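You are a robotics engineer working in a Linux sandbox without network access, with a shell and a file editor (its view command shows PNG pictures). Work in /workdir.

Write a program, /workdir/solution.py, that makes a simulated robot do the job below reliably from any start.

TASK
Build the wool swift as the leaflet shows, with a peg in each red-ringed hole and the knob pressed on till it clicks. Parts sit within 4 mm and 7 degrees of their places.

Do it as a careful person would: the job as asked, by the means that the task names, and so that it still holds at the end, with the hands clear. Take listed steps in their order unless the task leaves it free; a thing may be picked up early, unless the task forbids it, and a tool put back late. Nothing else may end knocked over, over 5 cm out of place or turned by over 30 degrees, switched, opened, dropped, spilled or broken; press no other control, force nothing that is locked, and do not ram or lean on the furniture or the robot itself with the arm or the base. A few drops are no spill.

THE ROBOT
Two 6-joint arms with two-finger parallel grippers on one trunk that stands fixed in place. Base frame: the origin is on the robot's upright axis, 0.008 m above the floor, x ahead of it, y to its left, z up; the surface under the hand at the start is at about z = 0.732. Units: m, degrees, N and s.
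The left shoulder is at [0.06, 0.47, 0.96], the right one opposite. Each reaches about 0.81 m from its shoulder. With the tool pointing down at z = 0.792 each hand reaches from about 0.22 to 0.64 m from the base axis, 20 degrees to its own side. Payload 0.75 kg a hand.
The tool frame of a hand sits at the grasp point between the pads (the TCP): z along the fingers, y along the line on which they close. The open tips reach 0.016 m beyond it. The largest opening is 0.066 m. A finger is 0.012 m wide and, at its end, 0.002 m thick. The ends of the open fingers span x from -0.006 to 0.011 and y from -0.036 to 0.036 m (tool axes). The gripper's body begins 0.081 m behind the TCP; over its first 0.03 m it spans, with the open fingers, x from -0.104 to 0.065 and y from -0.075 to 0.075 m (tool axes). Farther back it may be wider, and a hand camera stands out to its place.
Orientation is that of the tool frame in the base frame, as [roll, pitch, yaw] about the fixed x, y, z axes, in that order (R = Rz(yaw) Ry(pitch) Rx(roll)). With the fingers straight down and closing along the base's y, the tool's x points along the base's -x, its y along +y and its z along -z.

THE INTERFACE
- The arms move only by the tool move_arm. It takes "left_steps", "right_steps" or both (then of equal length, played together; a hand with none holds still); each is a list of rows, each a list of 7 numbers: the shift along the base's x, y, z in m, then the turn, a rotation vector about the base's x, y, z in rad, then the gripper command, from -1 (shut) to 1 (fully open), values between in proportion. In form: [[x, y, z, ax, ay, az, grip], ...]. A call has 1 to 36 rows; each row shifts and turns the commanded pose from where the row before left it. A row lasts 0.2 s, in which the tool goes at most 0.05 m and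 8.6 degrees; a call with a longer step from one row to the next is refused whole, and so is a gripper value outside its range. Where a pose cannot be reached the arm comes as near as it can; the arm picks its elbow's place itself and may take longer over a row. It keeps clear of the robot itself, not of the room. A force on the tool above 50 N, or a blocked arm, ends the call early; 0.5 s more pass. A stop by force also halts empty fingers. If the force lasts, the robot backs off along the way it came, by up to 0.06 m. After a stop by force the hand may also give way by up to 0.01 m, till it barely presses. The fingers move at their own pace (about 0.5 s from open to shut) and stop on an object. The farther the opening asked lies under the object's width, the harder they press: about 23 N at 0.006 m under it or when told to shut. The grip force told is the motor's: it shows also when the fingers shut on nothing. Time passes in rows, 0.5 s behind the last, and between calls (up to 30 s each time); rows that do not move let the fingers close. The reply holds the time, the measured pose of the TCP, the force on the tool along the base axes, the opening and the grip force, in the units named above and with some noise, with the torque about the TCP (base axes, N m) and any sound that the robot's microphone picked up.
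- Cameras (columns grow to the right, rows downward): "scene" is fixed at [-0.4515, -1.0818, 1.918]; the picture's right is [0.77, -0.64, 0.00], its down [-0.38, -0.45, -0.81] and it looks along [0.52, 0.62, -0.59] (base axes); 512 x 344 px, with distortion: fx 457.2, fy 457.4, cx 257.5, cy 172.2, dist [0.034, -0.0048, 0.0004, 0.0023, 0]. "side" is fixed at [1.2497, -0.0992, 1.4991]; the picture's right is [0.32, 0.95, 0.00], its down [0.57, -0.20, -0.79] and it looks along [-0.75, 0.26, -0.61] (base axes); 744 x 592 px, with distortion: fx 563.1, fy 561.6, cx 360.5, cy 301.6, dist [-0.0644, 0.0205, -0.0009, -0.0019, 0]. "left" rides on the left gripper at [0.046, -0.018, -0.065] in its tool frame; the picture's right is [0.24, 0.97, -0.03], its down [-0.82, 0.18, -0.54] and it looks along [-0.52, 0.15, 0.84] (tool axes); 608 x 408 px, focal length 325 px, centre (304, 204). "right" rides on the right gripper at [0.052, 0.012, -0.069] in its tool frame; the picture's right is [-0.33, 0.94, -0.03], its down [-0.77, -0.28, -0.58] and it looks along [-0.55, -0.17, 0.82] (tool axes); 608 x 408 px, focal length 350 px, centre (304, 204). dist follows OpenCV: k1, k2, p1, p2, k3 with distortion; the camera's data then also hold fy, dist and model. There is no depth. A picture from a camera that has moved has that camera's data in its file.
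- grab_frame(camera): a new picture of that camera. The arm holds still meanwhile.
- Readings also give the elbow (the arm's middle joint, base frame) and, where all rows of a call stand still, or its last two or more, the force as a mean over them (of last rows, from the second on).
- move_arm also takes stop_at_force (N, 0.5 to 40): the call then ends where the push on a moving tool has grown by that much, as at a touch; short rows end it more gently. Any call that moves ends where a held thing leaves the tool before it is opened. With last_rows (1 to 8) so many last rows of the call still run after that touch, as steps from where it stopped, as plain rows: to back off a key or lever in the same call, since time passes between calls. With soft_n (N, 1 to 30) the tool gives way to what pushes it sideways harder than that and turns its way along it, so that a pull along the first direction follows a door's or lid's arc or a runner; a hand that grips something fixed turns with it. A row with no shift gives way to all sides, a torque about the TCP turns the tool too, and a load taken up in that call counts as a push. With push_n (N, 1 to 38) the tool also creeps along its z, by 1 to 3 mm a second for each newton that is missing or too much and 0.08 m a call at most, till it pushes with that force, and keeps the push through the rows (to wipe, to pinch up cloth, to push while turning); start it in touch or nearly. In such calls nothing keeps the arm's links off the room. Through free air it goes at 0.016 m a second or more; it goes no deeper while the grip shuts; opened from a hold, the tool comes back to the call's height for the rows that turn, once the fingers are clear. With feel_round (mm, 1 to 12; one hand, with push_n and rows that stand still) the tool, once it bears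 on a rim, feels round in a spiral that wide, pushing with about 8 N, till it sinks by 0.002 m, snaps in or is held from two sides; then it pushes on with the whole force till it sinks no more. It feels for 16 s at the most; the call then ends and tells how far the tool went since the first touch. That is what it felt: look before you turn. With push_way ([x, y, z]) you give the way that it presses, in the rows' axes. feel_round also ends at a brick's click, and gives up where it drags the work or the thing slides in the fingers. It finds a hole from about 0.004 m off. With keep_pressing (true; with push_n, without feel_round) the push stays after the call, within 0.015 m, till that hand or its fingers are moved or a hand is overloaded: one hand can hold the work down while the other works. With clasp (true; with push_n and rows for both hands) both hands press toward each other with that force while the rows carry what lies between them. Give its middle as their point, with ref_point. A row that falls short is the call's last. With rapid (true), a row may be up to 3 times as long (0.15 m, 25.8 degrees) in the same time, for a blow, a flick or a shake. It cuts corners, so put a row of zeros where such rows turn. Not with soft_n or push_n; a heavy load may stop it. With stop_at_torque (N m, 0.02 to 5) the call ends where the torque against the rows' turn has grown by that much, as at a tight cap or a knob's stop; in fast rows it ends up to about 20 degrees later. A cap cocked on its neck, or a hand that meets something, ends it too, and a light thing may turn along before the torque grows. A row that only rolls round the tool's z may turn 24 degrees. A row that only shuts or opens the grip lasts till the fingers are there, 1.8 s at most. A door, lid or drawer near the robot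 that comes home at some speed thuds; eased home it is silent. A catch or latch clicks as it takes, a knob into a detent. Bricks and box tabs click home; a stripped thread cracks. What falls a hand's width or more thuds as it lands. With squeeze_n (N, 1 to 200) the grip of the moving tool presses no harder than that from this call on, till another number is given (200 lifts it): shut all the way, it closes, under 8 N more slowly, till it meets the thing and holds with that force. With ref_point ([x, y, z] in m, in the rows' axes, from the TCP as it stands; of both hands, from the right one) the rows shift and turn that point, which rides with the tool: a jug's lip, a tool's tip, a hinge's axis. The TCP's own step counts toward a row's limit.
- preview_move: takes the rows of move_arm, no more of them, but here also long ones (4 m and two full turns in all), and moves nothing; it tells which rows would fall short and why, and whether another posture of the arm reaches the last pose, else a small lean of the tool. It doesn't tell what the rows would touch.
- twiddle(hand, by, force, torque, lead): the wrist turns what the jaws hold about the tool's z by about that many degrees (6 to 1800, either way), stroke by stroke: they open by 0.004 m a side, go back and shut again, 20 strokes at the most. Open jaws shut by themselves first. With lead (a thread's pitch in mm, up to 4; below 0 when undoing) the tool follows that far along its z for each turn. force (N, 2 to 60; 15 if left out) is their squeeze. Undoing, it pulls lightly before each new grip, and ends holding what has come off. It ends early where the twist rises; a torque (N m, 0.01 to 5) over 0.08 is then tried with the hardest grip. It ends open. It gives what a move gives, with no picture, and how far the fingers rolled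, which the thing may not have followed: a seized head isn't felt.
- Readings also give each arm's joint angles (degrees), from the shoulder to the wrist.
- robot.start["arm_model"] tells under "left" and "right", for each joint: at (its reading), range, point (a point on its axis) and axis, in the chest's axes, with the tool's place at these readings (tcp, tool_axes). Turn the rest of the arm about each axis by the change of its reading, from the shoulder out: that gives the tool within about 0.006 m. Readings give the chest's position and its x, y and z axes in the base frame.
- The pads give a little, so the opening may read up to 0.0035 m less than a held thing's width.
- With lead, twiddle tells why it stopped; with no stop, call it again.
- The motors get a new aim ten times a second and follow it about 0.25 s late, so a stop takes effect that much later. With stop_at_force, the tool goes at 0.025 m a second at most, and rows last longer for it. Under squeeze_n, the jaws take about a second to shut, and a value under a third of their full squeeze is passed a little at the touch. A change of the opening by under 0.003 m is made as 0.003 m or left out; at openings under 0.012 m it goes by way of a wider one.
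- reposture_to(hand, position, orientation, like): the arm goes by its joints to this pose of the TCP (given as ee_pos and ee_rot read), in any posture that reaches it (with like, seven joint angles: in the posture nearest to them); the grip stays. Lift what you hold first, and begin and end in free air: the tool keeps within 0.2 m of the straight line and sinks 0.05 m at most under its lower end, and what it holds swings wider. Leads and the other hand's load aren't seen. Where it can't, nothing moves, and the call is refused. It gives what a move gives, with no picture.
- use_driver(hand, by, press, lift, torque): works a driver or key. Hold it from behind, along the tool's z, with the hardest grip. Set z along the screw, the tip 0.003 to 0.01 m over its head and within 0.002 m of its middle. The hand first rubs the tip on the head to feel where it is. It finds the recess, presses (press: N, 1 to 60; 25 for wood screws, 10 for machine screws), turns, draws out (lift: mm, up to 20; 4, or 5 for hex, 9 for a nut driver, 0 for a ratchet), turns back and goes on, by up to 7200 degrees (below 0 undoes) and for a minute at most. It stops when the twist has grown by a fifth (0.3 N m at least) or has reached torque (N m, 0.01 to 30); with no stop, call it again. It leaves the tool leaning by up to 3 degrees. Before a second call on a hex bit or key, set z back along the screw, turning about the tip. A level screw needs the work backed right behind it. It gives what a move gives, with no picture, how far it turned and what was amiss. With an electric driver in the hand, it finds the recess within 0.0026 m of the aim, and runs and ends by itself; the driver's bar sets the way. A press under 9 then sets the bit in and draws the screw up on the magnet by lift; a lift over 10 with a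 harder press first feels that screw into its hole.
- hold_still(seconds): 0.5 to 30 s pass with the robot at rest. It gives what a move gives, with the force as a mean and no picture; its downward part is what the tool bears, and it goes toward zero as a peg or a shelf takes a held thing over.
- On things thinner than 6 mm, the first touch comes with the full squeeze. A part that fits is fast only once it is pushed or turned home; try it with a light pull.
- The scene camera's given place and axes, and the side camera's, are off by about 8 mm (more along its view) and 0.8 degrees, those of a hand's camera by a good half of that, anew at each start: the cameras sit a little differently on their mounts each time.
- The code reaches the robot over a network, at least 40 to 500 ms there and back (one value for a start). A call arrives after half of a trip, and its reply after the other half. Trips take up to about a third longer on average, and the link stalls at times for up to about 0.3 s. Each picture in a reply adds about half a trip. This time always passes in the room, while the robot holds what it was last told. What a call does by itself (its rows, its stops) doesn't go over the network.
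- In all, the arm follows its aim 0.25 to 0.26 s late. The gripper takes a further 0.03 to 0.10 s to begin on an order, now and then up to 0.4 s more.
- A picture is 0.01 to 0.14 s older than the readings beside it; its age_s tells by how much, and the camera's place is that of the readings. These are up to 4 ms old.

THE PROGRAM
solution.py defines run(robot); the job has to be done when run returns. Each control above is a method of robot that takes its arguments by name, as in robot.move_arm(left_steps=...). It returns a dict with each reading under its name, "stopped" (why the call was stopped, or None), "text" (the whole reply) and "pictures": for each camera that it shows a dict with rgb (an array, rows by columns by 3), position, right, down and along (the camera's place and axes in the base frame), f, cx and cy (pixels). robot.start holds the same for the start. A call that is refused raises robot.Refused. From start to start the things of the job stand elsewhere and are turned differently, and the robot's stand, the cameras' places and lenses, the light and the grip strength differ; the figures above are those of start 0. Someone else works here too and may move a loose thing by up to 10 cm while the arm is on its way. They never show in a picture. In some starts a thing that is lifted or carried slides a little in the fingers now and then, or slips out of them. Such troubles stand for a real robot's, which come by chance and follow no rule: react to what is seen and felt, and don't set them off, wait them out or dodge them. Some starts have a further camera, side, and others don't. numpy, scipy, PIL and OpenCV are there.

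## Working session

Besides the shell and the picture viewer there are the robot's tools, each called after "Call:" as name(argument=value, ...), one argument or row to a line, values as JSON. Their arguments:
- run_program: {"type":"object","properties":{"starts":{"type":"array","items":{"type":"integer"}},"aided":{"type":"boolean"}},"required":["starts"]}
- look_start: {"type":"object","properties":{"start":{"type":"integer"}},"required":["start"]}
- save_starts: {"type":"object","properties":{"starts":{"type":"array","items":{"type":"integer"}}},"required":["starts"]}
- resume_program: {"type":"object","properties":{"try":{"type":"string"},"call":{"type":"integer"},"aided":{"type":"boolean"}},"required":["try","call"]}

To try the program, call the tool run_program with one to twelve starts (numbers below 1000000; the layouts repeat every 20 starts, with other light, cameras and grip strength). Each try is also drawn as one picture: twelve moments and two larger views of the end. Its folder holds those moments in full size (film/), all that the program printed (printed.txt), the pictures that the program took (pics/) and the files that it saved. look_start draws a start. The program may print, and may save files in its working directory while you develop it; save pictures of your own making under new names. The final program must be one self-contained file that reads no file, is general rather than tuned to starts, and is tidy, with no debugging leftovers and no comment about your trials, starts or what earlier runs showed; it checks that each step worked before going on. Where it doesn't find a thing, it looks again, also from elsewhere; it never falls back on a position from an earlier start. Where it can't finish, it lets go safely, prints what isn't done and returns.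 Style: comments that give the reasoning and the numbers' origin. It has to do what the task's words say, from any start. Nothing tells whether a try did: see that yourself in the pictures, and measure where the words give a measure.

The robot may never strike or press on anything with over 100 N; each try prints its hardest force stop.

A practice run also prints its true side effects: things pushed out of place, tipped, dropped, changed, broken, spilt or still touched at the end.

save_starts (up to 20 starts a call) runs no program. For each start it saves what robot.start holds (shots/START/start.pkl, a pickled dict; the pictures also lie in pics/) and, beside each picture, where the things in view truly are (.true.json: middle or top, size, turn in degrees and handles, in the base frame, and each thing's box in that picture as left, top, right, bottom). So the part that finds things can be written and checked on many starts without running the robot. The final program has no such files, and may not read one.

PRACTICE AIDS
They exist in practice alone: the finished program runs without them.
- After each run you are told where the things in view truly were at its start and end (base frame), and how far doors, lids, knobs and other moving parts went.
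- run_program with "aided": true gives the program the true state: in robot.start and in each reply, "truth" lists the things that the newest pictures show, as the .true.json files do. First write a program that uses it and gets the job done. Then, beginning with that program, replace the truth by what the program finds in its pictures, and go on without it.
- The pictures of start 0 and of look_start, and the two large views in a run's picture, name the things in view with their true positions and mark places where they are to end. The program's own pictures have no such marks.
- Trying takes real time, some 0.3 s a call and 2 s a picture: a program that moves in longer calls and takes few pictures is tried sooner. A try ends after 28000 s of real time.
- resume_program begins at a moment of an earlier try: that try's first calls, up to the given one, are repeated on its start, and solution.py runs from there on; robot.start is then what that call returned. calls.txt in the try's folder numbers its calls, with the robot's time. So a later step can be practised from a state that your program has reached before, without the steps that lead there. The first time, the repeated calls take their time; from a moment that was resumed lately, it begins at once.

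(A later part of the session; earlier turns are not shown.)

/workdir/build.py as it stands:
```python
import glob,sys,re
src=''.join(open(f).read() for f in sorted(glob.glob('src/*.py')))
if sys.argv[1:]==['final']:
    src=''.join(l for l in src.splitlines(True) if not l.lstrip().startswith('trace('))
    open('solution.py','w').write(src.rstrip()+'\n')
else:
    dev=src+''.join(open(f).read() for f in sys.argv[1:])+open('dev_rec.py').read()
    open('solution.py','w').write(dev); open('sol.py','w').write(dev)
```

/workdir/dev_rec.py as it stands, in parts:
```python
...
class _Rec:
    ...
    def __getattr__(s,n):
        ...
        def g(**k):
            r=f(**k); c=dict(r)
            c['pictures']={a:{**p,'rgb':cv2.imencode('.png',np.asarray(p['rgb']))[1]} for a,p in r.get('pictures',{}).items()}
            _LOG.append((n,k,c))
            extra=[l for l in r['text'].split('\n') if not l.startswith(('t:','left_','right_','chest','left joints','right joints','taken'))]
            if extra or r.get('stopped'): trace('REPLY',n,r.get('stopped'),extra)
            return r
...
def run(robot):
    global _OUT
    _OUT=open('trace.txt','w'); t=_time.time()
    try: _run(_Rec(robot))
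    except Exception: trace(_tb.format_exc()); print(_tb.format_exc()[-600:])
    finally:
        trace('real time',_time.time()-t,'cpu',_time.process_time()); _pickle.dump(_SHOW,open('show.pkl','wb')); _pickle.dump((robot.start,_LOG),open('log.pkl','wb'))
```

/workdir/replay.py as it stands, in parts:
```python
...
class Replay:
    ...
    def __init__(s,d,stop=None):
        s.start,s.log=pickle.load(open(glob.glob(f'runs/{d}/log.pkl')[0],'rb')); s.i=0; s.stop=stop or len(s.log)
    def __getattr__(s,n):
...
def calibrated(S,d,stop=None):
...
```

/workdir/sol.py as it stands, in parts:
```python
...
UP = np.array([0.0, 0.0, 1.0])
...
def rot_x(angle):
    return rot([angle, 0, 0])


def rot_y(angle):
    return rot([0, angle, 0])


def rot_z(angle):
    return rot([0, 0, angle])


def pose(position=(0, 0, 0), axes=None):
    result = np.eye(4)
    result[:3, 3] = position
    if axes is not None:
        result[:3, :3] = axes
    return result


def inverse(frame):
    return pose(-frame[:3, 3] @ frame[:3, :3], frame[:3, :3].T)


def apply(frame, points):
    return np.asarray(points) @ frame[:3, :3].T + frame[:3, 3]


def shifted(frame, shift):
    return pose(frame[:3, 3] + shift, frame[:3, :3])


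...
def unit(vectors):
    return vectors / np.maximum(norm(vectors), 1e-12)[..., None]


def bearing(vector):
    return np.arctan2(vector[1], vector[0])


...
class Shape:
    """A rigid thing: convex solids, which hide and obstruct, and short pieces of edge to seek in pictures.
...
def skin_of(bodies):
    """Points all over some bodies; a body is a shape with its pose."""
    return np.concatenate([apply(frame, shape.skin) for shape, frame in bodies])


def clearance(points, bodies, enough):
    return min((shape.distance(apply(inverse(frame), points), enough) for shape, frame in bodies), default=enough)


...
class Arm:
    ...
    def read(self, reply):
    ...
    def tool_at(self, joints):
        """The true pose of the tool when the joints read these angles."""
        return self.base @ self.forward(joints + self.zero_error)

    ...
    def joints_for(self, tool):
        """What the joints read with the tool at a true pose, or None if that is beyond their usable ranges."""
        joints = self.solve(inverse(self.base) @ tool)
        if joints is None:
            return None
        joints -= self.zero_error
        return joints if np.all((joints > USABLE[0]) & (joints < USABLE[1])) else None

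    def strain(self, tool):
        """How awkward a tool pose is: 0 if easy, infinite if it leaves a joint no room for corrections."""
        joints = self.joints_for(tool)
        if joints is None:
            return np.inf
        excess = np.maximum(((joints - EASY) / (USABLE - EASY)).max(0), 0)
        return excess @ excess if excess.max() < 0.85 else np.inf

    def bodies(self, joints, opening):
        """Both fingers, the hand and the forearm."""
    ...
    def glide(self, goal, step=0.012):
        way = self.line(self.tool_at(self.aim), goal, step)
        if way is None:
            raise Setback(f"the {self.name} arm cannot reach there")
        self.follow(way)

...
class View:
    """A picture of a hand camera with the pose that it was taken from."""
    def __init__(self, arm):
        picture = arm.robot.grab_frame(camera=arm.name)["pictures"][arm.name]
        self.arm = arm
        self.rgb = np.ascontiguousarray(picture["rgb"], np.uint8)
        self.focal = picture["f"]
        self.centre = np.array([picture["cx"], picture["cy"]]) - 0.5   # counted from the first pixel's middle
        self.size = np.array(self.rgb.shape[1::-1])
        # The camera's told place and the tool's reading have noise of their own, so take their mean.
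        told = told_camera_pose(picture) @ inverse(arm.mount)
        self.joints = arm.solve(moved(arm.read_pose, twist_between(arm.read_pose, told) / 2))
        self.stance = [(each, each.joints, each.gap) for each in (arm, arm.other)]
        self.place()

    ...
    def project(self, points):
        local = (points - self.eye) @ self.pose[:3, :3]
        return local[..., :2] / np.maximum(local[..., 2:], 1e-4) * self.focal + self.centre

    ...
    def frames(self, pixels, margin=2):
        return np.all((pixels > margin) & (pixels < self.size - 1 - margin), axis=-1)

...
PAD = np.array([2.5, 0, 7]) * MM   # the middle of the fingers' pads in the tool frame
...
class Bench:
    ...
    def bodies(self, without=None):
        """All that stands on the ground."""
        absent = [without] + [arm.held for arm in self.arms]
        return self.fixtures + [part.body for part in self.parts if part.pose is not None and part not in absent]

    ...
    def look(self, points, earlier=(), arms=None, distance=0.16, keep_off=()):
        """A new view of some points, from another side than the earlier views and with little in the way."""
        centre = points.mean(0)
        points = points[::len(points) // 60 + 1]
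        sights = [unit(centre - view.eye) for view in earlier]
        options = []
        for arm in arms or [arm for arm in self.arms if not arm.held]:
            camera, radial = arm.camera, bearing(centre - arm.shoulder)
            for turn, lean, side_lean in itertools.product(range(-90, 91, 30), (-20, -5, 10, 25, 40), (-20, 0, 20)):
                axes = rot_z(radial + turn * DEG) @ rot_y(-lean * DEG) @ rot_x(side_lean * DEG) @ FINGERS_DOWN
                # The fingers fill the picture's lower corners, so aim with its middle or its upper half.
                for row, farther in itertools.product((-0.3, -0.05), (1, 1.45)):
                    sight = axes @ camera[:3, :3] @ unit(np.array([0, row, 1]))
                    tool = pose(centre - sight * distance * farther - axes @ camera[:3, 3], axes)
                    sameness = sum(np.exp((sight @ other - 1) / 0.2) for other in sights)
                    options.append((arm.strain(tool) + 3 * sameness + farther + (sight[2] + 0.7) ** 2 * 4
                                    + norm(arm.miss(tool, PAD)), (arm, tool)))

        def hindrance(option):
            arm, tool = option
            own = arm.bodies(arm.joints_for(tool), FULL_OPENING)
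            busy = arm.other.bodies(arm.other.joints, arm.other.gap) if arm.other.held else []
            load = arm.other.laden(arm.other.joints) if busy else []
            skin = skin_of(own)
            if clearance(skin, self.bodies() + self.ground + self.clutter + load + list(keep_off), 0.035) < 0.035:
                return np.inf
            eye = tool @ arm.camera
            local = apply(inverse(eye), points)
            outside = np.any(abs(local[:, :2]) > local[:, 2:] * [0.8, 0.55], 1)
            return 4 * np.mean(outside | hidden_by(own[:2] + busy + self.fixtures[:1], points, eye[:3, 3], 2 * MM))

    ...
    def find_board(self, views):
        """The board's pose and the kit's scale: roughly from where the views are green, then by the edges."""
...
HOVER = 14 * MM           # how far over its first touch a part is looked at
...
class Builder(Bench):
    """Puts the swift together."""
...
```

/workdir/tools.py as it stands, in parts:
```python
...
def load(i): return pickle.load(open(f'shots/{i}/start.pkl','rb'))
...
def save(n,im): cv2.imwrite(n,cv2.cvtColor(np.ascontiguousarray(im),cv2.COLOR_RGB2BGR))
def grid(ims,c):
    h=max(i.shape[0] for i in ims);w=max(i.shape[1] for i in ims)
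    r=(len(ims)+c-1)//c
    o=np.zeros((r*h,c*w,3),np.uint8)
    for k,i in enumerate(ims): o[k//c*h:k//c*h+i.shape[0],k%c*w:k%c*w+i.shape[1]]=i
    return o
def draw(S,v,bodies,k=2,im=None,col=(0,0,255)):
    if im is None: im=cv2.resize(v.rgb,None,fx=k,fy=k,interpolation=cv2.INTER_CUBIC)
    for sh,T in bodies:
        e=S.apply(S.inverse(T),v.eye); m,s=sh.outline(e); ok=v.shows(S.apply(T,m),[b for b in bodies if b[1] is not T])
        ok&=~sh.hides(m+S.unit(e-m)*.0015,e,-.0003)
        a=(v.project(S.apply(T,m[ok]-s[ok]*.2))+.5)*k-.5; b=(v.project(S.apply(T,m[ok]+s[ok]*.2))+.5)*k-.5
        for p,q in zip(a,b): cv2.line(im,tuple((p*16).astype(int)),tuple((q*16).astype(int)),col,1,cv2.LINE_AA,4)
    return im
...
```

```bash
        for x, y, turn in itertools.product(np.arange(0.36, 0.56, 0.015), np.arange(-0.12, 0.13, 0.02),
                                            range(-40, 41, 10)):
            site = pose([x, y, self.level], rot_z((50 + turn) * DEG))
            reach = max(norm((site[:3, 3] - arm.shoulder)[:2]) for arm in self.arms)
            options.append((((reach - 0.55) / 0.06) ** 2 + (turn / 25) ** 2, site))
        cost, site = cheapest(options, crowding)
        if site is None:
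            raise Setback("there is no room for the swift")
        trace("site", site[:3, 3], bearing(site[:3, 0]) / DEG, cost)
        return site

    def seat_of(self, part):
        """The part's seat on the swift as that was last seen."""
        def upright(place, height, turn=0.0):
            return pose([*place[:2], self.level + height], rot_z(turn))

        def across(bar):
            return bearing(bar.pose[:3, 0]) + np.pi / 2

        if part is self.foot:
            return Seat(self.site)
        feet = self.foot.height
        if part is self.cross_foot:
            return Seat(upright(self.foot.middle, 0, across(self.foot)), feet, [self.foot])
        hole = apply(self.cross_foot.pose, feet * UP)
        if part is self.spindle:
            return Seat(upright(hole, 0), feet, [self.foot, self.cross_foot])
        tip, length = apply(self.spindle.pose, self.spindle.height * UP), self.spindle.height
        if part is self.bush:
            return Seat(upright(hole, feet), length - feet, [self.cross_foot, self.spindle], tip)
        under = feet + self.bush.height
        if part is self.light_arm:
            turn = across(self.cross_foot) + ARMS_TO_FEET
            return Seat(upright(self.spindle.middle, under, turn), length - under, [self.cross_foot, self.spindle], tip)
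        if part is self.dark_arm:
            return Seat(upright(self.light_arm.middle, under, across(self.light_arm)), length - under, [self.light_arm])
        top = under + self.dark_arm.height
        if part is self.knob:
            return Seat(upright(apply(self.dark_arm.pose, self.dark_arm.height * UP), top), length - top,
                        [self.light_arm, self.dark_arm])
        bar, place = self.rings[self.pegs.index(part)]
        tenon = PEG[2][1] * self.scale * MM
        return Seat(pose(apply(bar.pose, [place, 0, bar.height]) - tenon * UP), tenon, [bar])

    # ---- picking up

    def hand_for(self, arm, part, frame, grip, play, obstacles):
        """The cost and the tool pose of the best way round to have this grip on a part at this pose."""
        def crowding(tool):
            bodies = arm.bodies(arm.joints_for(tool), part.width + play)
            fingers, rest = skin_of(bodies[:2]), skin_of(bodies[2:])
            beside_fingers = clearance(fingers, obstacles, 0.02)
            beside_rest = clearance(rest, obstacles + self.ground, 0.03)
            # A finger that brushes a loose neighbour only pushes it aside; anything more is out of the question.
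            if beside_fingers < -4 * MM or beside_rest < 3 * MM or clearance(fingers, self.ground, MM) < 0:
                return np.inf
            return 3 * np.exp(-beside_fingers / (4 * MM)) + 4 * np.exp(-beside_rest / (8 * MM))

        tools = [frame @ pose(axes=rot_z(turn)) @ grip for turn in part.turns]
        slant = 0.6 if isinstance(part, Bar) else 0.2   # how far from level the fingers may close
        return cheapest([(arm.strain(tool), tool) for tool in tools if abs(tool[2, 1]) < slant], crowding)

    def plan_grip(self, part, goal, arms):
        """The cost of the best way to take a part to a pose, and (arm, grip, play, tool there, tool at the goal)."""
        obstacles = self.bodies(part)
        least, best = np.inf, None
        for (cost, grip), arm in itertools.product(sorted(part.grips(), key=lambda pair: pair[0]), arms):
            if cost >= least:
                break
            putting, put = self.hand_for(arm, part, goal, grip, part.plays[1], obstacles)
            for rank, play in enumerate(part.plays):
                if cost + putting + 0.4 * rank ** 2 < least:
                    taking, take = self.hand_for(arm, part, part.pose, grip, play, obstacles)
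                    if cost + putting + 0.4 * rank ** 2 + taking < least:
                        least, best = cost + putting + 0.4 * rank ** 2 + taking, (arm, grip, play, take, put)
        return least, best

    def pick_up(self, part, goal):
        """Grips a part so that it can be put at a pose; returns the arm and the tool's pose for putting it there."""
        views = [self.look_at(part)]
        views.append(self.look_at(part, views, [views[0].arm]))
        if not self.refit(part, views):
            self.seek(part)
            views = [self.look_at(part)]
        cost, plan = self.plan_grip(part, goal, self.arms)
        if plan is None:
            raise Setback(f"no grip takes the {part.name} to its seat")
        arm, grip, play, take, put = plan
        trace("grip", part.name, arm.name, "cost", cost, "at", apply(grip, PAD) / MM, "lean", np.arcsin(grip[0, 2]) / DEG, "play", play / MM, "take", arm.joints_for(take) / DEG, "put", arm.joints_for(put) / DEG)
        point = apply(inverse(part.pose) @ take, PAD)
        away = unit(UP - take[2, 1] * take[:3, 1]) * max(0.035, part.height - point[2] + 0.025)
        self.park(arm.other)
        arm.opening = part.width + play
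        self.travel(arm, shifted(take, away))
        # Someone may have moved it meanwhile, so look again from above it and with the fingers round it.
        for lowered in (False, True):
            views.append(View(arm))
            if not (self.refit(part, views[-1:], spreads(1, 0.5, 0.5, 1)) and self.refit(part, views)):
                arm.glide(shifted(take, away))
                raise Setback(f"the {part.name} has moved")
            take = shifted(take, apply(part.pose, point) - apply(take, PAD))
            if not lowered:
                arm.settle(shifted(take, away), PAD, 1.5 * MM, 3 * MM, 3)
                arm.glide(shifted(take, unit(away) * 2 * MM))
            arm.settle(take, PAD, 1.2 * MM, 1.5 * MM, 5)
        trace("take miss", arm.miss(take, PAD) / MM)
        arm.set_opening(0)
        trace("gap", arm.gap / MM, part.width / MM)
        if not -4.5 * MM < arm.gap - part.width < 2 * MM:   # the pads give by up to 3.5 mm
            arm.set_opening(part.width + play)
            arm.glide(shifted(take, away))
            raise Setback(f"the fingers missed the {part.name}")
        arm.held, arm.hold = part, inverse(grip)
        arm.glide(shifted(take, 0.03 * UP), 6 * MM)   # slowly, out of the hole that it may stand in
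        return arm, put

    # ---- putting down

    def inspect_load(self, arm, seat):
        """Finds how the part sits in the fingers and where its bases stand, with the other hand as an onlooker."""
        part = arm.held
        near = part.shape.skin[norm(part.shape.skin[:, :2]) < 0.06]
        points = np.concatenate([apply(frame, near) for frame in (arm.tool @ arm.hold, seat.pose)])
        swept = [(shape, shifted(frame, rise * UP)) for shape, frame in arm.bodies(arm.joints, FULL_OPENING)
                 for rise in (-seat.depth - HOVER, 0.05)]
        views = [View(arm)]
        for _ in range(3):
            views.append(self.look(points, views, [arm.other], 0.15, swept))
            # The pads fix the part sideways; it may slide between them and swivel about the line that they close on.
            fit = Fit(part.shape, arm.tool @ arm.hold, arm.tool @ pose(PAD),
                      [4 * MM, 0.7 * MM, 5 * MM, DEG, 5 * DEG, DEG, 0], views, self.bodies())
            trace("hold", part.name, "support", fit.support, "state", fit.state * [4, .7, 5, 1, 5, 1, 0], "doubt", fit.doubt(np.zeros(3)) / MM, show=(views, part.shape, fit.pose))
            if fit.support > SEEN and fit.doubt(np.zeros(3)) < 0.6 * MM:
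                arm.hold = inverse(arm.tool) @ fit.pose
                if all([self.refit(base, views, spreads(3, 1, 1, 3)) for base in seat.bases]):
                    return
        raise Setback(f"the {part.name} or its seat cannot be made out")

    def tool_for(self, arm, frame):
        """The tool pose nearest to the present one that has the held part at a pose, or at one that is as good."""
        turn = bearing((inverse(frame) @ arm.tool @ arm.hold)[:3, 1]) - np.pi / 2
        if isinstance(arm.held, Bar):
            turn -= wrap(turn, np.pi)
        return frame @ pose(axes=rot_z(turn)) @ inverse(arm.hold)

    def lower(self, arm, seat):
        """Lowers the held part into its seat in short steps; returns how far above it the part has stopped."""
        turned = inverse(seat.pose) @ self.tool_for(arm, seat.pose)
        tip = arm.hold[:3, 3]
        arm.glide(seat.at(seat.depth + 6 * MM) @ turned)
        arm.settle(seat.at(seat.depth + 3.5 * MM) @ turned, tip, 0.7 * MM)
        trim, stalls = arm.trim.copy(), 0
        height = -arm.miss(seat.pose @ turned, tip)[2]
        while height > -MM and stalls < (2 if height < 1.5 * MM else 4):
            # The arm is soft: a step that gets nowhere is followed by a longer one, up to a push of some 5 N.
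            arm.nudge(seat.at(height - (3 + 2 * stalls) * MM) @ turned, tip)
            before, height = height, -arm.miss(seat.pose @ turned, tip)[2]
            stalls = stalls + 1 if before - height < 0.6 * MM else 0
            trace("   lower", height / MM, arm.miss(seat.at(height) @ turned, tip)[:2] / MM, arm.reply[arm.name + "_contact_force"])
        arm.trim = trim
        return height

    def let_go(self, arm):
        part = arm.held
        part.pose = part.tidied(arm.tool @ arm.hold)
        here = arm.tool
        arm.held = None
        arm.follow([arm.joints])   # takes the push off first, or the open hand would drop
        arm.set_opening(part.width + part.plays[1])
        top = apply(part.pose, part.shape.corners)[:, 2].max()
        arm.glide(shifted(here, (top + 0.035 - apply(here, PAD)[2]) * UP))

    def press_knob(self, arm):
        for push in (10, 20, 30, 38):
            arm.play([np.zeros(6)] * 6, push_n=push, push_way=[0, 0, -1])
            trace("press", push, (arm.tool @ arm.hold)[:3, 3] / MM - self.seat_of(self.knob).pose[:3, 3] / MM, arm.reply[arm.name + "_contact_force"], arm.gap)
            if "click" in arm.reply["text"]:
                break
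        arm.restart()

    def mount(self, part):
        seat = self.seat_of(part)
        arm, put = self.pick_up(part, seat.pose)
        self.travel(arm, shifted(put, (seat.depth + HOVER) * UP))
        for _ in range(3):
            self.inspect_load(arm, seat)
            seat = self.seat_of(part)
            height = self.lower(arm, seat)
            if part is self.knob:
                self.press_knob(arm)
                break
            if height < 3 * MM:
                break
            arm.glide(self.tool_for(arm, seat.at(seat.depth + HOVER)), 6 * MM)
        self.let_go(arm)
        views = [View(arm), View(arm.other)]
        seen = [self.refit(each, views) for each in (*seat.bases, part)]
        trace("placed", part.name, seen, (part.pose[:3, 3] - self.seat_of(part).pose[:3, 3]) / MM)
        part.mounted = True

    def build(self):
        self.take_stock()
        self.site = self.choose_site()
        right = self.arms[1]
        self.pegs.sort(key=lambda peg: norm(peg.middle - right.shoulder))
        for part in self.parts[:7] + self.pegs:
            if part is self.pegs[0]:
                self.rings.sort(key=lambda ring: -norm(apply(ring[0].pose, [ring[1], 0, 0]) - right.shoulder))
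            for attempt in range(2):
                try:
                    self.mount(part)
                    break
                except Setback as setback:
                    trace("SETBACK", setback)
                    if any(arm.held for arm in self.arms) or attempt:
                        raise
        for arm in self.arms:
            self.park(arm)


def run(robot):
    Builder(robot).build()


E
python - <<'E'
s=open('src/00_head.py').read().replace("import functools","import contextlib\nimport functools"); open('src/00_head.py','w').write(s)
s=open('src/10_shape.py').read().replace('''    def distance(self''','''    def contains(self, points):
        return np.any([np.all(points @ planes[:, :3].T + planes[:, 3] < 0, 1) for planes in self.planes], 0)

    def distance(self'''); open('src/10_shape.py','w').write(s)
s=open('dev_rec.py').read()
s=s.replace('''def trace(*a): print(f"[{len(_LOG)}]"''','''_SHOW=[]
_vi=View.__init__
def _vinit(s,arm): s.call=len(_LOG); _vi(s,arm)
View.__init__=_vinit
def trace(*a,show=None):
    if show: _SHOW.append((a[:2],[(v.call,v.pose) for v in show[0]],show[1].edges,show[1].planes,show[2])); a=a+(f'#{len(_SHOW)-1}',)
    print(f"[{len(_LOG)}]"''').replace("_pickle.dump((robot.start,_LOG),open('log.pkl','wb'))","_pickle.dump(_SHOW,open('show.pkl','wb')); _pickle.dump((robot.start,_LOG),open('log.pkl','wb'))")
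s=s.replace("precision=2","precision=3").replace("(round(float(x),3) if isinstance(x,(float,np.floating)) else x)","(round(float(x),3) if isinstance(x,(float,np.floating)) else x.round(1) if isinstance(x,np.ndarray) and abs(x).max()>1.2 else x)")
open('dev_rec.py','w').write(s)
E
cat > f3.py <<'E'
# offline take_stock + planning on recorded surveys
import sol as S, numpy as np, sys, time
from replay import *
from tools import *
for run in sys.argv[1:]:
    print('==',run); t0=time.time()
    arms,V,z=calibrated(S,run); V=V[:28]
    B=S.Builder(Replay(run)); B.arms=arms; B.level=z
    def sv(): B.find_board(V); return V
    B.survey=sv; B.seek=lambda p:print('SEEK',p.name)
    try:
        B.take_stock(); print('t',time.time()-t0); B.site=B.choose_site()
        for p in B.parts:
            t0=time.time(); seat=B.seat_of(p); c,pl=B.plan_grip(p,seat.pose,arms)
            if pl: a,g,play,take,put=pl; print('plan',p.name,a.name,round(c,2),(S.apply(g,S.PAD)*1e3).round(),round(np.arcsin(g[0,2])/S.DEG),play,(a.joints_for(take)/S.DEG).round(),(a.joints_for(put)/S.DEG).round(),'t %.1f'%(time.time()-t0))
            else: print('plan',p.name,'NONE')
            p.pose=seat.pose
    except Exception as e:
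        import traceback; traceback.print_exc()
E
python build.py; python f3.py 006_start0
```

```text
== 006_start0
[0] board [0.388 0.023 0.742] 5.42 0.957 support 0.558 [0.6 2.  0.  0.  0.  0.4 2.7]
[0] board [0.388 0.023 0.742] 5.421 0.957 support 0.558 [-0.001  0.009  0.     0.     0.     0.002 -0.001]
[0]    candidate dark arm [0.348 0.337 0.742] score 0.414 support 0.589 tilt 0.465 [242. 203. 166.] True
[0]    candidate dark arm [0.363 0.428 0.742] score 0.372 support 0.608 tilt 1.662 [143.  88.  71.] True
[0]    candidate dark arm [0.381 0.349 0.742] score 0.295 support 0.399 tilt 0.557 [243. 210. 169.] True
[0]    candidate dark arm [0.315 0.325 0.742] score 0.293 support 0.467 tilt 0.502 [240. 203. 166.] True
[0]    candidate dark arm [0.33  0.418 0.742] score 0.27 support 0.443 tilt 1.74 [140.  87.  70.] True
[0]    candidate dark arm [0.397 0.44  0.742] score 0.264 support 0.366 tilt 1.765 [143.  88.  70.] True
[0]    candidate dark arm [0.295 0.407 0.742] score 0.256 support 0.445 tilt 1.682 [138.  87.  70.] True
[0]    candidate dark arm [0.282 0.314 0.742] score 0.247 support 0.467 tilt 0.634 [237. 201. 161.] True
[0]    candidate dark arm [0.348 0.338 0.732] score 0.21 support 0.589 tilt 0.451 [242. 203. 166.] True
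[0]    candidate dark arm [0.202 0.064 0.732] score 0.17 support 0.164 tilt 9.559 [160. 106.  81.] True
[0]    candidate dark arm [0.364 0.436 0.732] score 0.169 support 0.608 tilt 1.638 [143.  88.  70.] True
[0]    candidate dark arm [ 0.229 -0.218  0.732] score 0.169 support 0.197 tilt 6.261 [151. 100.  74.] True
[0]    candidate dark arm [0.204 0.047 0.732] score 0.168 support 0.162 tilt 9.686 [159. 106.  81.] True
[0]    candidate dark arm [0.201 0.08  0.732] score 0.166 support 0.177 tilt 9.614 [159. 106.  80.] True
[0]    candidate dark arm [ 0.231 -0.241  0.732] score 0.166 support 0.192 tilt 6.233 [151. 102.  76.] True
[0]    candidate dark arm [0.199 0.1   0.732] score 0.166 support 0.184 tilt 10.195 [158. 105.  79.] True
[0] found dark arm [0.363 0.43  0.752] support 0.608 tilt 1.662
[0] found light arm [0.347 0.337 0.752] support 0.589 tilt 0.451
[0]    candidate cross foot [0.382 0.239 0.742] score 0.584 support 0.739 tilt 0.357 [202. 127.  87.] True
[0]    candidate cross foot [ 0.42  -0.04   0.742] score 0.421 support 0.62 tilt 0.115 [251. 243. 205.] True
[0]    candidate cross foot [ 0.445 -0.044  0.742] score 0.324 support 0.447 tilt 0.206 [252. 243. 209.] True
[0]    candidate cross foot [0.363 0.425 0.742] score 0.281 support 0.294 tilt 5.637 [148.  91.  71.] True
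[0]    candidate cross foot [0.376 0.43  0.742] score 0.273 support 0.256 tilt 6.021 [148.  91.  71.] True
[0]    candidate cross foot [0.312 0.409 0.742] score 0.268 support 0.276 tilt 6.638 [139.  86.  68.] True
[0]    candidate cross foot [0.391 0.434 0.742] score 0.262 support 0.211 tilt 5.18 [94.  55.5 41. ] True
[0]    candidate cross foot [0.295 0.404 0.742] score 0.262 support 0.24 tilt 6.252 [137.  87.  71.] True
[0]    candidate cross foot [ 0.42  -0.041  0.732] score 0.29 support 0.62 tilt 0.114 [251. 243. 205.] True
[0]    candidate cross foot [0.382 0.238 0.732] score 0.275 support 0.74 tilt 0.351 [202. 127.  87.] True
[0]    candidate cross foot [0.348 0.337 0.732] score 0.252 support 0.267 tilt 2.652 [225. 187. 142.] True
[0]    candidate cross foot [0.366 0.431 0.732] score 0.252 support 0.296 tilt 6.949 [121.  72.  54.] True
[0]    candidate cross foot [0.31  0.412 0.732] score 0.245 support 0.286 tilt 6.768 [116.   74.5  57. ] True
[0]    candidate cross foot [0.295 0.319 0.732] score 0.244 support 0.228 tilt 3.818 [184. 165. 129.] True
[0] found cross foot [0.381 0.239 0.754] support 0.74 tilt 0.351
[0] found foot [ 0.42  -0.041  0.753] support 0.62 tilt 0.114
[0]    candidate peg 1 [ 0.532 -0.233  0.742] score 0.423 support 0.597 tilt 0.033 [174. 118.  49.] True
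[0]    candidate peg 1 [ 0.456 -0.241  0.742] score 0.387 support 0.559 tilt 0.18 [174. 124.  56.] True
[0]    candidate peg 1 [ 0.538 -0.301  0.742] score 0.365 support 0.628 tilt 0.069 [206. 138.  61.] True
[0]    candidate peg 1 [0.427 0.64  0.742] score 0.25 support 0.191 tilt 0.589 [192. 139. 103.] True
[0]    candidate peg 1 [ 0.463 -0.308  0.742] score 0.246 support 0.483 tilt 0.2 [232.  178.5 107. ] True
[0]    candidate peg 1 [0.429 0.617 0.742] score 0.23 support 0.185 tilt 1.777 [207. 153. 117.] True
[0]    candidate peg 1 [0.441 0.635 0.742] score 0.227 support 0.209 tilt 2.092 [255. 205. 144.] True
[0]    candidate peg 1 [0.322 0.271 0.748] score 0.263 support 0.273 tilt 90.393 [29. 28. 19.] True
[0]    candidate peg 1 [0.16  0.47  0.748] score 0.234 support 0.309 tilt 89.144 [0. 0. 0.] False
[0]    candidate peg 1 [0.16  0.485 0.748] score 0.234 support 0.299 tilt 89.214 [0. 0. 0.] False
[0]    candidate peg 1 [0.162 0.557 0.748] score 0.232 support 0.367 tilt 90.947 [0. 0. 0.] False
[0]    candidate peg 1 [0.539 0.261 0.748] score 0.225 support 0.163 tilt 91.561 [164. 110.  84.] True
[0]    candidate peg 1 [ 0.532 -0.233  0.732] score 0.427 support 0.398 tilt 0.395 [175. 119.  48.] True
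[0]    candidate peg 1 [ 0.456 -0.241  0.732] score 0.414 support 0.34 tilt 0.57 [171. 122.  54.] True
[0]    candidate peg 1 [ 0.538 -0.301  0.732] score 0.392 support 0.439 tilt 1.039 [202. 137.  58.] True
[0]    candidate peg 1 [ 0.463 -0.308  0.732] score 0.246 support 0.327 tilt 0.486 [232. 170. 100.] True
[0]    candidate peg 1 [0.427 0.64  0.732] score 0.238 support 0.232 tilt 3.882 [189. 135.  99.] True
[0]    candidate peg 1 [0.441 0.635 0.732] score 0.203 support 0.24 tilt 2.069 [252. 197. 133.] True
[0]    candidate peg 1 [0.545 0.267 0.738] score 0.258 support 0.16 tilt 91.595 [164. 110.  85.] True
[0]    candidate peg 1 [0.159 0.494 0.738] score 0.251 support 0.214 tilt 90.505 [0. 0. 0.] False
[0]    candidate peg 1 [0.159 0.482 0.738] score 0.249 support 0.389 tilt 89.187 [0. 0. 0.] False
[0]    candidate peg 1 [0.145 0.485 0.738] score 0.23 support 0.364 tilt 90.884 [0. 0. 0.] False
[0] found peg 1 [ 0.538 -0.301  0.796] support 0.628 tilt 0.069
[0] found peg 2 [ 0.532 -0.234  0.797] support 0.597 tilt 0.033
[0] found peg 3 [ 0.456 -0.241  0.796] support 0.559 tilt 0.18
[0] found peg 4 [ 0.462 -0.308  0.796] support 0.483 tilt 0.2
[0]    candidate knob [ 0.577 -0.157  0.742] score 0.549 support 0.568 tilt 1.659 [249. 135. 133.] True
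[0]    candidate knob [ 0.588 -0.163  0.756] score 0.382 support 0.451 tilt 89.426 [239.  74.  79.] True
[0]    candidate knob [0.341 0.333 0.756] score 0.304 support 0.164 tilt 90.364 [207. 176. 134.] False
[0]    candidate knob [ 0.577 -0.157  0.732] score 0.447 support 0.331 tilt 5.02 [242.  76.  81.] True
[0]    candidate knob [ 0.585 -0.161  0.747] score 0.31 support 0.451 tilt 89.573 [239.  75.  79.] True
[0]    candidate knob [ 0.333 -0.218  0.747] score 0.257 support 0.354 tilt 90.029 [0. 0. 0.] False
[0]    candidate knob [0.341 0.336 0.747] score 0.254 support 0.231 tilt 89.755 [221. 176. 123.] False
[0]    candidate knob [0.492 0.437 0.747] score 0.245 support 0.194 tilt 89.928 [168. 167. 133.] False
[0] found knob [ 0.577 -0.157  0.755] support 0.568 tilt 1.659
[0]    candidate bush [ 0.373 -0.307  0.742] score 0.502 support 0.584 tilt 1.241 [247. 238. 226.] True
[0]    candidate bush [ 0.337 -0.227  0.742] score 0.182 support 0.354 tilt 2.844 [0. 0. 0.] False
[0]    candidate bush [0.348 0.334 0.742] score 0.181 support 0.193 tilt 4.981 [231. 192. 154.] True
[0]    candidate bush [0.172 0.377 0.76 ] score 0.426 support 0.272 tilt 93.199 [149. 102.  69.] False
[0]    candidate bush [0.173 0.355 0.76 ] score 0.409 support 0.154 tilt 91.734 [144.  98.  69.] False
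[0]    candidate bush [0.172 0.394 0.76 ] score 0.407 support 0.345 tilt 93.379 [155. 108.  74.] False
[0]    candidate bush [ 0.375 -0.311  0.732] score 0.252 support 0.582 tilt 1.173 [247. 238. 226.] True
[0]    candidate bush [0.348 0.338 0.732] score 0.223 support 0.252 tilt 1.962 [171. 139. 102.] False
[0]    candidate bush [ 0.423 -0.041  0.732] score 0.203 support 0.363 tilt 2.837 [0. 0. 0.] False
[0]    candidate bush [0.22  0.385 0.732] score 0.164 support 0.338 tilt 9.099 [60.  48.5 38.5] True
[0]    candidate bush [0.487 0.386 0.732] score 0.138 support 0.267 tilt 7.726 [231.5 203.  165.5] True
[0]    candidate bush [0.208 0.289 0.732] score 0.135 support 0.226 tilt 3.149 [247. 217. 175.] True
[0]    candidate bush [0.415 0.362 0.732] score 0.134 support 0.35 tilt 8.282 [126. 100.  69.] False
[0]    candidate bush [0.373 0.244 0.75 ] score 0.426 support 0.331 tilt 93.353 [0. 0. 0.] False
[0]    candidate bush [0.391 0.241 0.75 ] score 0.421 support 0.364 tilt 96.365 [221.5 144.5 104.5] False
[0]    candidate bush [0.32  0.296 0.75 ] score 0.393 support 0.191 tilt 91.856 [132. 129.  93.] True
[0] found bush [ 0.373 -0.307  0.749] support 0.584 tilt 1.241
[0]    candidate spindle [ 0.543 -0.311  0.742] score 0.311 support 0.313 tilt 1.497 [220.  210.  182.5] True
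[0]    candidate spindle [ 0.339 -0.227  0.742] score 0.223 support 0.386 tilt 0.548 [148. 134. 109.] True
[0]    candidate spindle [ 0.22  -0.026  0.742] score 0.197 support 0.161 tilt 3.513 [193. 129. 100.] False
[0]    candidate spindle [0.392 0.259 0.747] score 0.265 support 0.238 tilt 90.156 [28. 29. 19.] True
[0]    candidate spindle [0.349 0.266 0.747] score 0.259 support 0.267 tilt 89.584 [31. 30. 19.] True
[0]    candidate spindle [0.335 0.268 0.747] score 0.243 support 0.272 tilt 91.2 [32. 32. 21.] True
[0]    candidate spindle [ 0.373 -0.019  0.747] score 0.202 support 0.364 tilt 90.248 [62. 49. 26.] False
[0]    candidate spindle [0.591 0.307 0.747] score 0.202 support 0.158 tilt 93.26 [40. 25. 15.] False
[0]    candidate spindle [ 0.543 -0.311  0.732] score 0.35 support 0.302 tilt 3.117 [242. 233. 201.] True
[0]    candidate spindle [ 0.339 -0.227  0.732] score 0.198 support 0.23 tilt 1.516 [143.5 127.5 101.5] True
[0]    candidate spindle [ 0.22  -0.023  0.732] score 0.197 support 0.208 tilt 3.855 [214.  192.  140.5] True
[0]    candidate spindle [0.429 0.637 0.732] score 0.182 support 0.195 tilt 2.463 [189. 135. 100.] False
[0]    candidate spindle [0.335 0.268 0.737] score 0.22 support 0.241 tilt 90.703 [32.5 32.5 21.5] True
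[0]    candidate spindle [0.349 0.266 0.737] score 0.217 support 0.21 tilt 90.498 [31. 30. 19.] True
[0]    candidate spindle [ 0.26  -0.415  0.737] score 0.211 support 0.25 tilt 88.206 [228. 211. 163.] True
[0]    candidate spindle [ 0.62  -0.079  0.737] score 0.207 support 0.174 tilt 89.724 [52.  32.5 23. ] False
[0]    candidate spindle [0.565 0.065 0.737] score 0.2 support 0.203 tilt 89.533 [249. 236. 201.] True
[0] found spindle [ 0.339 -0.228  0.775] support 0.386 tilt 0.548
[0] rings light arm 113 [-6, 92, -7, -5, 72, -7]
[0] rings dark arm 113 [32, 130, 33, 38, 113, 34]
t 36.10212707519531
[0] site [0.39  0.    0.742] 50.0 0.27
plan foot right 0.56 [-33.   0.  15.] 0 0.018000000000000002 [52. 53. 63.  0. 64. 60.] [55. 52. 64.  0. 64.  5.] t 0.0
plan cross foot left 1.11 [-43.   0.  15.] 0 0.018000000000000002 [ 39.  25. 119.   1.  35.  28.] [56. 50. 68.  1. 61. 14.] t 0.1
plan spindle right 0.55 [ 0.  0. 44.] 10 0.02 [ 37.  20. 121.  14.  34. -64.] [54. 49. 65.  1. 56. -6.] t 0.3
plan bush right 2.05 [ 0.  0. 14.] 20 0.02 [ 38.  23. 128. -46.  27. 105.] [56. 44. 78. -6. 39. 15.] t 0.7
plan light arm left 0.73 [-30.   0.  14.] 0 0.018000000000000002 [ 29.  19. 133.   1.  28.  46.] [ 53.  51.  60.   1.  68. -39.] t 0.1
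plan dark arm left 1.04 [30.  0. 14.] -10 0.018000000000000002 [  4.  27. 116.   4.  45.  18.] [  61.   48.   66.   -9.   60. -116.] t 0.1
plan knob right 2.73 [ 0.  0. 15.] 40 0.02 [ 42.  58.  61. -45.  56.  95.] [ 67.  45.  77. -48.  52.  96.] t 0.7
plan peg 1 right 0.57 [ 0.  0. 50.] 30 0.02 [   8.   40.   86.   37.   55. -103.] [60. 52. 53.  0. 45.  0.] t 0.4
plan peg 2 right 0.29 [ 0.  0. 50.] 10 0.02 [ 23.  46.  69.  11.  66. -98.] [50. 31. 88. -9. 55. 55.] t 0.2
plan peg 3 right 0.26 [ 0.  0. 50.] 10 0.02 [ 34.  34.  92. -12.  55. 101.] [ 68.  38.  76. -10.  63.  72.] t 0.4
plan peg 4 right 0.49 [ 0.  0. 50.] 30 0.02 [ 34.  26. 115. -50.  35. 102.] [47. 47. 63. -1. 40.  3.] t 0.1
```

Call:
run_program(
  starts=[0],
  aided=true,
)

```text
start 0: the program ran to its end; ended at 158 s after 73 calls; force stops 0; side effects: swift foot is still touched; picture: runs/007_start0/film.png
truly, at the start (base frame, m): swift foot middle [0.421, -0.043, 0.753], turned -8.0 degrees; cross foot middle [0.384, 0.237, 0.753], turned 170.0 degrees; steel spindle middle [0.339, -0.23, 0.774], turned 174.0 degrees; nylon bush middle [0.373, -0.31, 0.749], turned -36.0 degrees; swift arm middle [0.35, 0.335, 0.751], turned -161.0 degrees; swift arm middle [0.366, 0.427, 0.751], turned -162.0 degrees; skein peg middle [0.456, -0.244, 0.794], turned -178.0 degrees; skein peg middle [0.532, -0.237, 0.794], turned 43.0 degrees; skein peg middle [0.462, -0.31, 0.794], turned -59.0 degrees; skein peg middle [0.538, -0.304, 0.794], turned 146.0 degrees; red knob middle [0.577, -0.16, 0.753], turned 172.0 degrees; green work board middle [0.389, 0.02, 0.747], turned -85.0 degrees; folded blue top middle [0.753, -0.386, 0.769]; yellow long-sleeved top middle [0.7, -0.129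, 0.761], its own corners (two of the hem, then the upper outer ends) [[0.673, -0.212, 0.733], [0.618, -0.075, 0.735], [0.686, -0.034, 0.742], [0.72, -0.124, 0.735]], the middle of its top edge [0.737, -0.098, 0.756], 17% lying open; folded blue top middle [0.753, -0.395, 0.744]
truly, at the end (base frame, m): swift foot middle [0.39, -0.005, 0.763], turned 50.0 degrees; cross foot middle [0.384, 0.237, 0.753], turned 170.0 degrees; steel spindle middle [0.339, -0.23, 0.774], turned 174.0 degrees; nylon bush middle [0.373, -0.31, 0.749], turned -36.0 degrees; swift arm middle [0.35, 0.335, 0.751], turned -161.0 degrees; swift arm middle [0.366, 0.427, 0.751], turned -162.0 degrees; skein peg middle [0.456, -0.244, 0.794], turned -178.0 degrees; skein peg middle [0.532, -0.237, 0.794], turned 43.0 degrees; skein peg middle [0.462, -0.31, 0.794], turned -59.0 degrees; skein peg middle [0.538, -0.304, 0.794], turned 146.0 degrees; red knob middle [0.577, -0.16, 0.753], turned 172.0 degrees; green work board middle [0.389, 0.02, 0.747], turned -85.0 degrees; yellow long-sleeved top middle [0.7, -0.129, 0.761], its own corners (two of the hem, then the upper outer ends) [[0.673, -0.212, 0.733], [0.618, -0.075, 0.735], [0.686, -0.034, 0.742], [0.72, -0.124, 0.735]], the middle of its top edge [0.737, -0.098, 0.756], 17% lying open; green shorts middle [0.679, 0.167, 0.764], its own corners (two of the hem, then the upper outer ends) [[0.731, 0.132, 0.733], [0.701, 0.239, 0.733], [0.722, 0.258, 0.757], [0.774, 0.133, 0.736]], the middle of its top edge [0.68, 0.253, 0.777], 20% lying open
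.py", line 1595, in run
    Builder(robot).build()
    ~~~~~~~~~~~~~~~~~~~~^^
  File "solution.py", line 1584, in build
    self.mount(part)
    ~~~~~~~~~~^^^^^^
  File "solution.py", line 1559, in mount
    self.inspect_load(arm, seat)
    ~~~~~~~~~~~~~~~~~^^^^^^^^^^^
  File "solution.py", line 1501, in inspect_load
    views.append(self.look(points, views, [arm.other], 0.15, swept))
                 ~~~~~~~~~^^^^^^^^^^^^^^^^^^^^^^^^^^^^^^^^^^^^^^^^^
  File "solution.py", line 1153, in look
    raise Setback("there is no place to look from")
<run_path>.Setback: there is no place to look from
```

```bash
cd /workdir && export OMP_NUM_THREADS=1 && wc -l src/*.py; grep -v candidate runs/007_start0/trace.txt | sed -n '18,34p' | cut -c1-220; cat > f4.py <<'E'
import sol as S, numpy as np, itertools
from replay import *
arms,V,z=calibrated(S,'006_start0'); L,R=arms; D=S.DEG
B=S.Builder(Replay('006_start0')); B.arms=arms; B.level=z; B.find_board(V[:28])
for q in([55,52,64,0,64,5],[56,44,78,-6,39,15]):
  q=np.array(q)*D; w=R.bodies(q,.066); c=R.tool_at(q)[:3,3]; c[2]=z+.02; sw=[(s,S.shifted(f,r*S.UP)) for s,f in w for r in(-.01,.05)]; out=[]
  for turn,lean,side,row,d in itertools.product(range(-165,166,15),(-50,-35,-20,-5,10,25,40,55),(-40,-20,0,20,40),(-.3,0,.25),(.15,.19,.24,.3)):
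    ax=S.rot_z(S.bearing(c-L.shoulder)+turn*D)@S.rot_y(-lean*D)@S.rot_x(side*D)@S.FINGERS_DOWN; s=ax@L.camera[:3,:3]@S.unit(np.array([0,row,1])); T=S.pose(c-s*d-ax@L.camera[:3,3],ax)
    st=L.strain(T)
    if st<1.5 and S.clearance(S.skin_of(L.bodies(L.joints_for(T),.066)),sw+B.ground+B.fixtures+B.clutter,.03)>=.03: out.append((d,row,st,turn,lean,side,np.arccos(-s[2])/D,S.bearing(s)/D))
  for d in(.15,.19,.24,.3):
    for row in(-.3,0,.25):
      o=sorted(x for x in out if x[:2]==(d,row)); print(d,row,len(o),np.round(o[0][2:],1) if o else '')
E
python f4.py
```

```text
  110 src/00_head.py
  183 src/10_shape.py
  223 src/20_arm.py
   95 src/30_view.py
  107 src/35_calib.py
  110 src/40_fit.py
   90 src/45_search.py
  113 src/50_part.py
  262 src/60_bench.py
  304 src/70_build.py
 1597 total
[58] found spindle [ 0.339 -0.228  0.775] support 0.391 tilt 0.287
[58] rings light arm 113 [-6, 94, 2, 3, 72, 0]
[58] rings dark arm 113 [32, 129, 32, 36, 112, 33]
[58] site [0.39  0.    0.742] 50.0 0.262
[62] refit foot support 0.651 moved [ 0.028  0.104 -0.418] tilt 0.365 doubt 0.138 #0
[62] grip foot right cost 0.556 at [-33.2   0.   15.5] lean 0.0 play 18.0 take [52.4 52.3 64.   0.5 63.5 59.9] put [54.9 52.3 63.8  0.2 63.9  5. ]
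[64] refit foot support 0.652 moved [0.355 0.137 0.243] tilt 0.271 doubt 0.475 #1
[64] refit foot support 0.658 moved [-0.322 -0.077 -0.251] tilt 0.281 doubt 0.127 #2
[69] refit foot support 0.598 moved [0.24  0.129 0.053] tilt 0.28 doubt 0.461 #3
[69] refit foot support 0.651 moved [-0.197 -0.093 -0.042] tilt 0.243 doubt 0.121 #4
[69] take miss [0.8 0.6 1.5]
[70] gap 33.9 34.444
[73] SETBACK there is no place to look from
[73] Traceback (most recent call last):
  File "solution.py", line 1628, in run
    try: _run(_Rec(robot))
         ~~~~^^^^^^^^^^^^^
[0] board [0.388 0.023 0.742] 5.42 0.957 support 0.558 [0.6 2.  0.  0.  0.  0.4 2.7]
[0] board [0.388 0.023 0.742] 5.421 0.957 support 0.558 [-0.001  0.009  0.     0.     0.     0.002 -0.001]
0.15 -0.3 0 
0.15 0 0 
0.15 0.25 0 
0.19 -0.3 0 
0.19 0 0 
0.19 0.25 0 
0.24 -0.3 11 [  0.3   0.   55.  -40.   76.3 -92.3]
0.24 0 1 [  0.3  30.   25.  -40.   63.4 -56.4]
0.24 0.25 0 
0.3 -0.3 108 [  0.  -15.   25.   20.   47.3 -38.9]
0.3 0 45 [  0.  -60.   10.   20.   50.4 -84.3]
0.3 0.25 18 [  0.  -15.   25.  -40.   73.4 -90.8]
0.15 -0.3 0 
0.15 0 0 
0.15 0.25 0 
0.19 -0.3 3 [  0.1   0.   40.  -40.   64.1 -92.8]
0.19 0 0 
0.19 0.25 0 
0.24 -0.3 26 [   0.   -30.    40.   -20.    57.1 -102.2]
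0.24 0 13 [  0.    0.   25.  -40.   63.4 -83.6]
0.24 0.25 1 [  0.1  30.   10.  -40.   59.2 -45.2]
0.3 -0.3 121 [  0.  -60.   10.   20.   35.6 -70.2]
0.3 0 60 [  0.  -45.   25.    0.   57.3 -90. ]
0.3 0.25 29 [  0.  -45.   10.    0.   56.6 -87.1]
```

```bash
cd /workdir && export OMP_NUM_THREADS=1 && cat > ed.py <<'E'
import glob
def sub(old,new,count=1):
    hits=[f for f in glob.glob('src/*.py') if old in open(f).read()]
    assert len(hits)==1,(hits,old)
    s=open(hits[0]).read(); assert count==0 or s.count(old)==count,(s.count(old),old)
    open(hits[0],'w').write(s.replace(old,new))
def between(a,b,new):
    hits=[f for f in glob.glob('src/*.py') if a in open(f).read()]
    assert len(hits)==1,(hits,a)
    s=open(hits[0]).read(); assert s.count(a)==1,a; i=s.index(a); j=s.index(b,i+1) if b else len(s)
    open(hits[0],'w').write(s[:i]+new+s[j:])
E
python - <<'E'
from ed import *
sub("itertools.product(range(-90, 91, 30), (-20, -5, 10, 25, 40), (-20, 0, 20))","itertools.product(range(-90, 91, 30), range(-20, 56, 15), range(-40, 41, 20))")
sub("itertools.product((-0.3, -0.05), (1, 1.45))","itertools.product((-0.35, -0.05), (1, 1.25, 1.6))")
sub("3 * sameness + farther +","3 * sameness + 2 * farther +")
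sub("list(keep_off), 0.035) < 0.035","list(keep_off), 0.03) < 0.03")
sub("for rise in (-seat.depth - HOVER, 0.05)]","for rise in np.array([0, self.headroom(part, inverse(arm.hold))]) - seat.depth - HOVER]")
sub("[arm.other], 0.15, swept","[arm.other], 0.2, swept")
sub('''    def pick_up(self''','''    @staticmethod
    def headroom(part, grip):
        """How far the hand has to rise from a grip to be well clear of the part."""
        return part.height - apply(grip, PAD)[2] + 0.033

    def pick_up(self''')
sub("max(0.035, part.height - point[2] + 0.025)","self.headroom(part, grip)")
sub('''        top = apply(part.pose, part.shape.corners)[:, 2].max()
        arm.glide(shifted(here, (top + 0.035 - apply(here, PAD)[2]) * UP))''','''        arm.glide(shifted(here, self.headroom(part, inverse(arm.hold)) * UP))''')
E
sed -i 's/print(_tb.format_exc()\[-600:\])/print(_tb.format_exc()[-100:])/' dev_rec.py
cat > show.py <<'E'
# show.py run #n... : overlay of recorded fits;  show.py run c12 c13: plain pictures by call
import sol as S, numpy as np, sys, pickle, glob, cv2
from tools import *
d=glob.glob('runs/'+sys.argv[1])[0]; st,log=pickle.load(open(d+'/log.pkl','rb')); sh=pickle.load(open(d+'/show.pkl','rb')); ims=[]
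def pic(c): p=list(log[c][2]['pictures'].values())[0]; return p,cv2.imdecode(p['rgb'],1)
for a in sys.argv[2:]:
    if a[0]=='c':
        lo,_,hi=a[1:].partition('-')
        for c in range(int(lo),int(hi or lo)+1):
            if log[c][0]=='grab_frame': im=cv2.resize(pic(c)[1][::-1,::-1],(500,336),interpolation=cv2.INTER_AREA); cv2.putText(im,str(c),(3,14),0,.5,(255,0,255)); ims.append(im)
        continue
    name,vs,edges,planes,T=sh[int(a)]; s=S.Shape.__new__(S.Shape); s.edges,s.planes=edges,planes
    for c,P in vs[-3:]:
        p,rgb=pic(c); v=S.View.__new__(S.View); v.rgb=rgb; v.pose=P; v.eye=P[:3,3]; v.focal=p['f']; v.centre=np.array([p['cx'],p['cy']])-.5; v.size=np.array(rgb.shape[1::-1]); v.screens=[]
        u=v.project(S.apply(T,edges[:,0])); u=u[v.frames(u)]
        if not len(u): u=np.array([[0,0],[608,408.]])
        k=float(np.clip(min((np.array([500,336])/(np.ptp(u,axis=0)+50))),.82,4)); im=draw(S,v,[(s,T)],k)
        im=cv2.getRectSubPix(im,(500,336),tuple(np.clip((u.min(0)+u.max(0))/2*k,[250,168],v.size*k-[250,168])))[::-1,::-1].copy(); cv2.putText(im,f'{a}:{c}',(3,14),0,.5,(255,0,255)); ims.append(im)
save('v/a.png',grid(ims,3 if len(ims)!=4 else 2))
E
python build.py
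```

```text
(no output)
```

Call:
run_program(
  starts=[0],
  aided=true,
)

```text
start 0: the program ran to its end; ended at 517 s after 335 calls; force stops 1, the hardest at 50 N; side effects: swift upper is still touched; swift knob is still touched; picture: runs/008_start0/film.png
truly, at the start (base frame, m): swift foot middle [0.421, -0.043, 0.753], turned -8.0 degrees; cross foot middle [0.384, 0.237, 0.753], turned 170.0 degrees; steel spindle middle [0.339, -0.23, 0.774], turned 174.0 degrees; nylon bush middle [0.373, -0.31, 0.749], turned -36.0 degrees; swift arm middle [0.35, 0.335, 0.751], turned -161.0 degrees; swift arm middle [0.366, 0.427, 0.751], turned -162.0 degrees; skein peg middle [0.456, -0.244, 0.794], turned -178.0 degrees; skein peg middle [0.532, -0.237, 0.794], turned 43.0 degrees; skein peg middle [0.462, -0.31, 0.794], turned -59.0 degrees; skein peg middle [0.538, -0.304, 0.794], turned 146.0 degrees; red knob middle [0.577, -0.16, 0.753], turned 172.0 degrees; green work board middle [0.389, 0.02, 0.747], turned -85.0 degrees; folded blue top middle [0.753, -0.386, 0.769]; yellow long-sleeved top middle [0.7, -0.129, 0.761], its own corners (two of the hem, then the upper outer ends) [[0.673, -0.212, 0.733], [0.618, -0.075, 0.735], [0.686, -0.034, 0.742], [0.72, -0.124, 0.735]], the middle of its top edge [0.737, -0.098, 0.756], 17% lying open; folded blue top middle [0.753, -0.395, 0.744]
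truly, at the end (base frame, m): swift foot middle [0.395, 0.0, 0.753], turned 50.0 degrees; cross foot middle [0.395, 0.001, 0.753], turned 140.0 degrees; steel spindle middle [0.396, 0.003, 0.778], turned -120.0 degrees; nylon bush middle [0.396, 0.002, 0.773], turned 56.0 degrees; swift arm middle [0.396, 0.004, 0.79], turned 89.0 degrees; swift arm middle [0.397, 0.005, 0.79], turned -1.0 degrees; skein peg middle [0.456, -0.243, 0.794], turned -178.0 degrees; skein peg middle [0.533, -0.237, 0.794], turned 43.0 degrees; skein peg middle [0.462, -0.31, 0.794], turned -59.0 degrees; skein peg middle [0.539, -0.303, 0.794], turned 146.0 degrees; red knob middle [0.398, 0.007, 0.813], turned -64.0 degrees; green work board middle [0.389, 0.02, 0.747], turned -85.0 degrees; green shorts middle [0.679, 0.167, 0.764], its own corners (two of the hem, then the upper outer ends) [[0.731, 0.132, 0.733], [0.701, 0.239, 0.733], [0.722, 0.258, 0.757], [0.774, 0.133, 0.736]], the middle of its top edge [0.68, 0.253, 0.777], 20% lying open; yellow long-sleeved top middle [0.7, -0.129, 0.761], its own corners (two of the hem, then the upper outer ends) [[0.673, -0.212, 0.733], [0.618, -0.075, 0.735], [0.686, -0.034, 0.742], [0.72, -0.124, 0.735]], the middle of its top edge [0.737, -0.098, 0.756], 17% lying open
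ts limit at 50 N (the readings are from after the stop); the commanded pose is now the measured one
```

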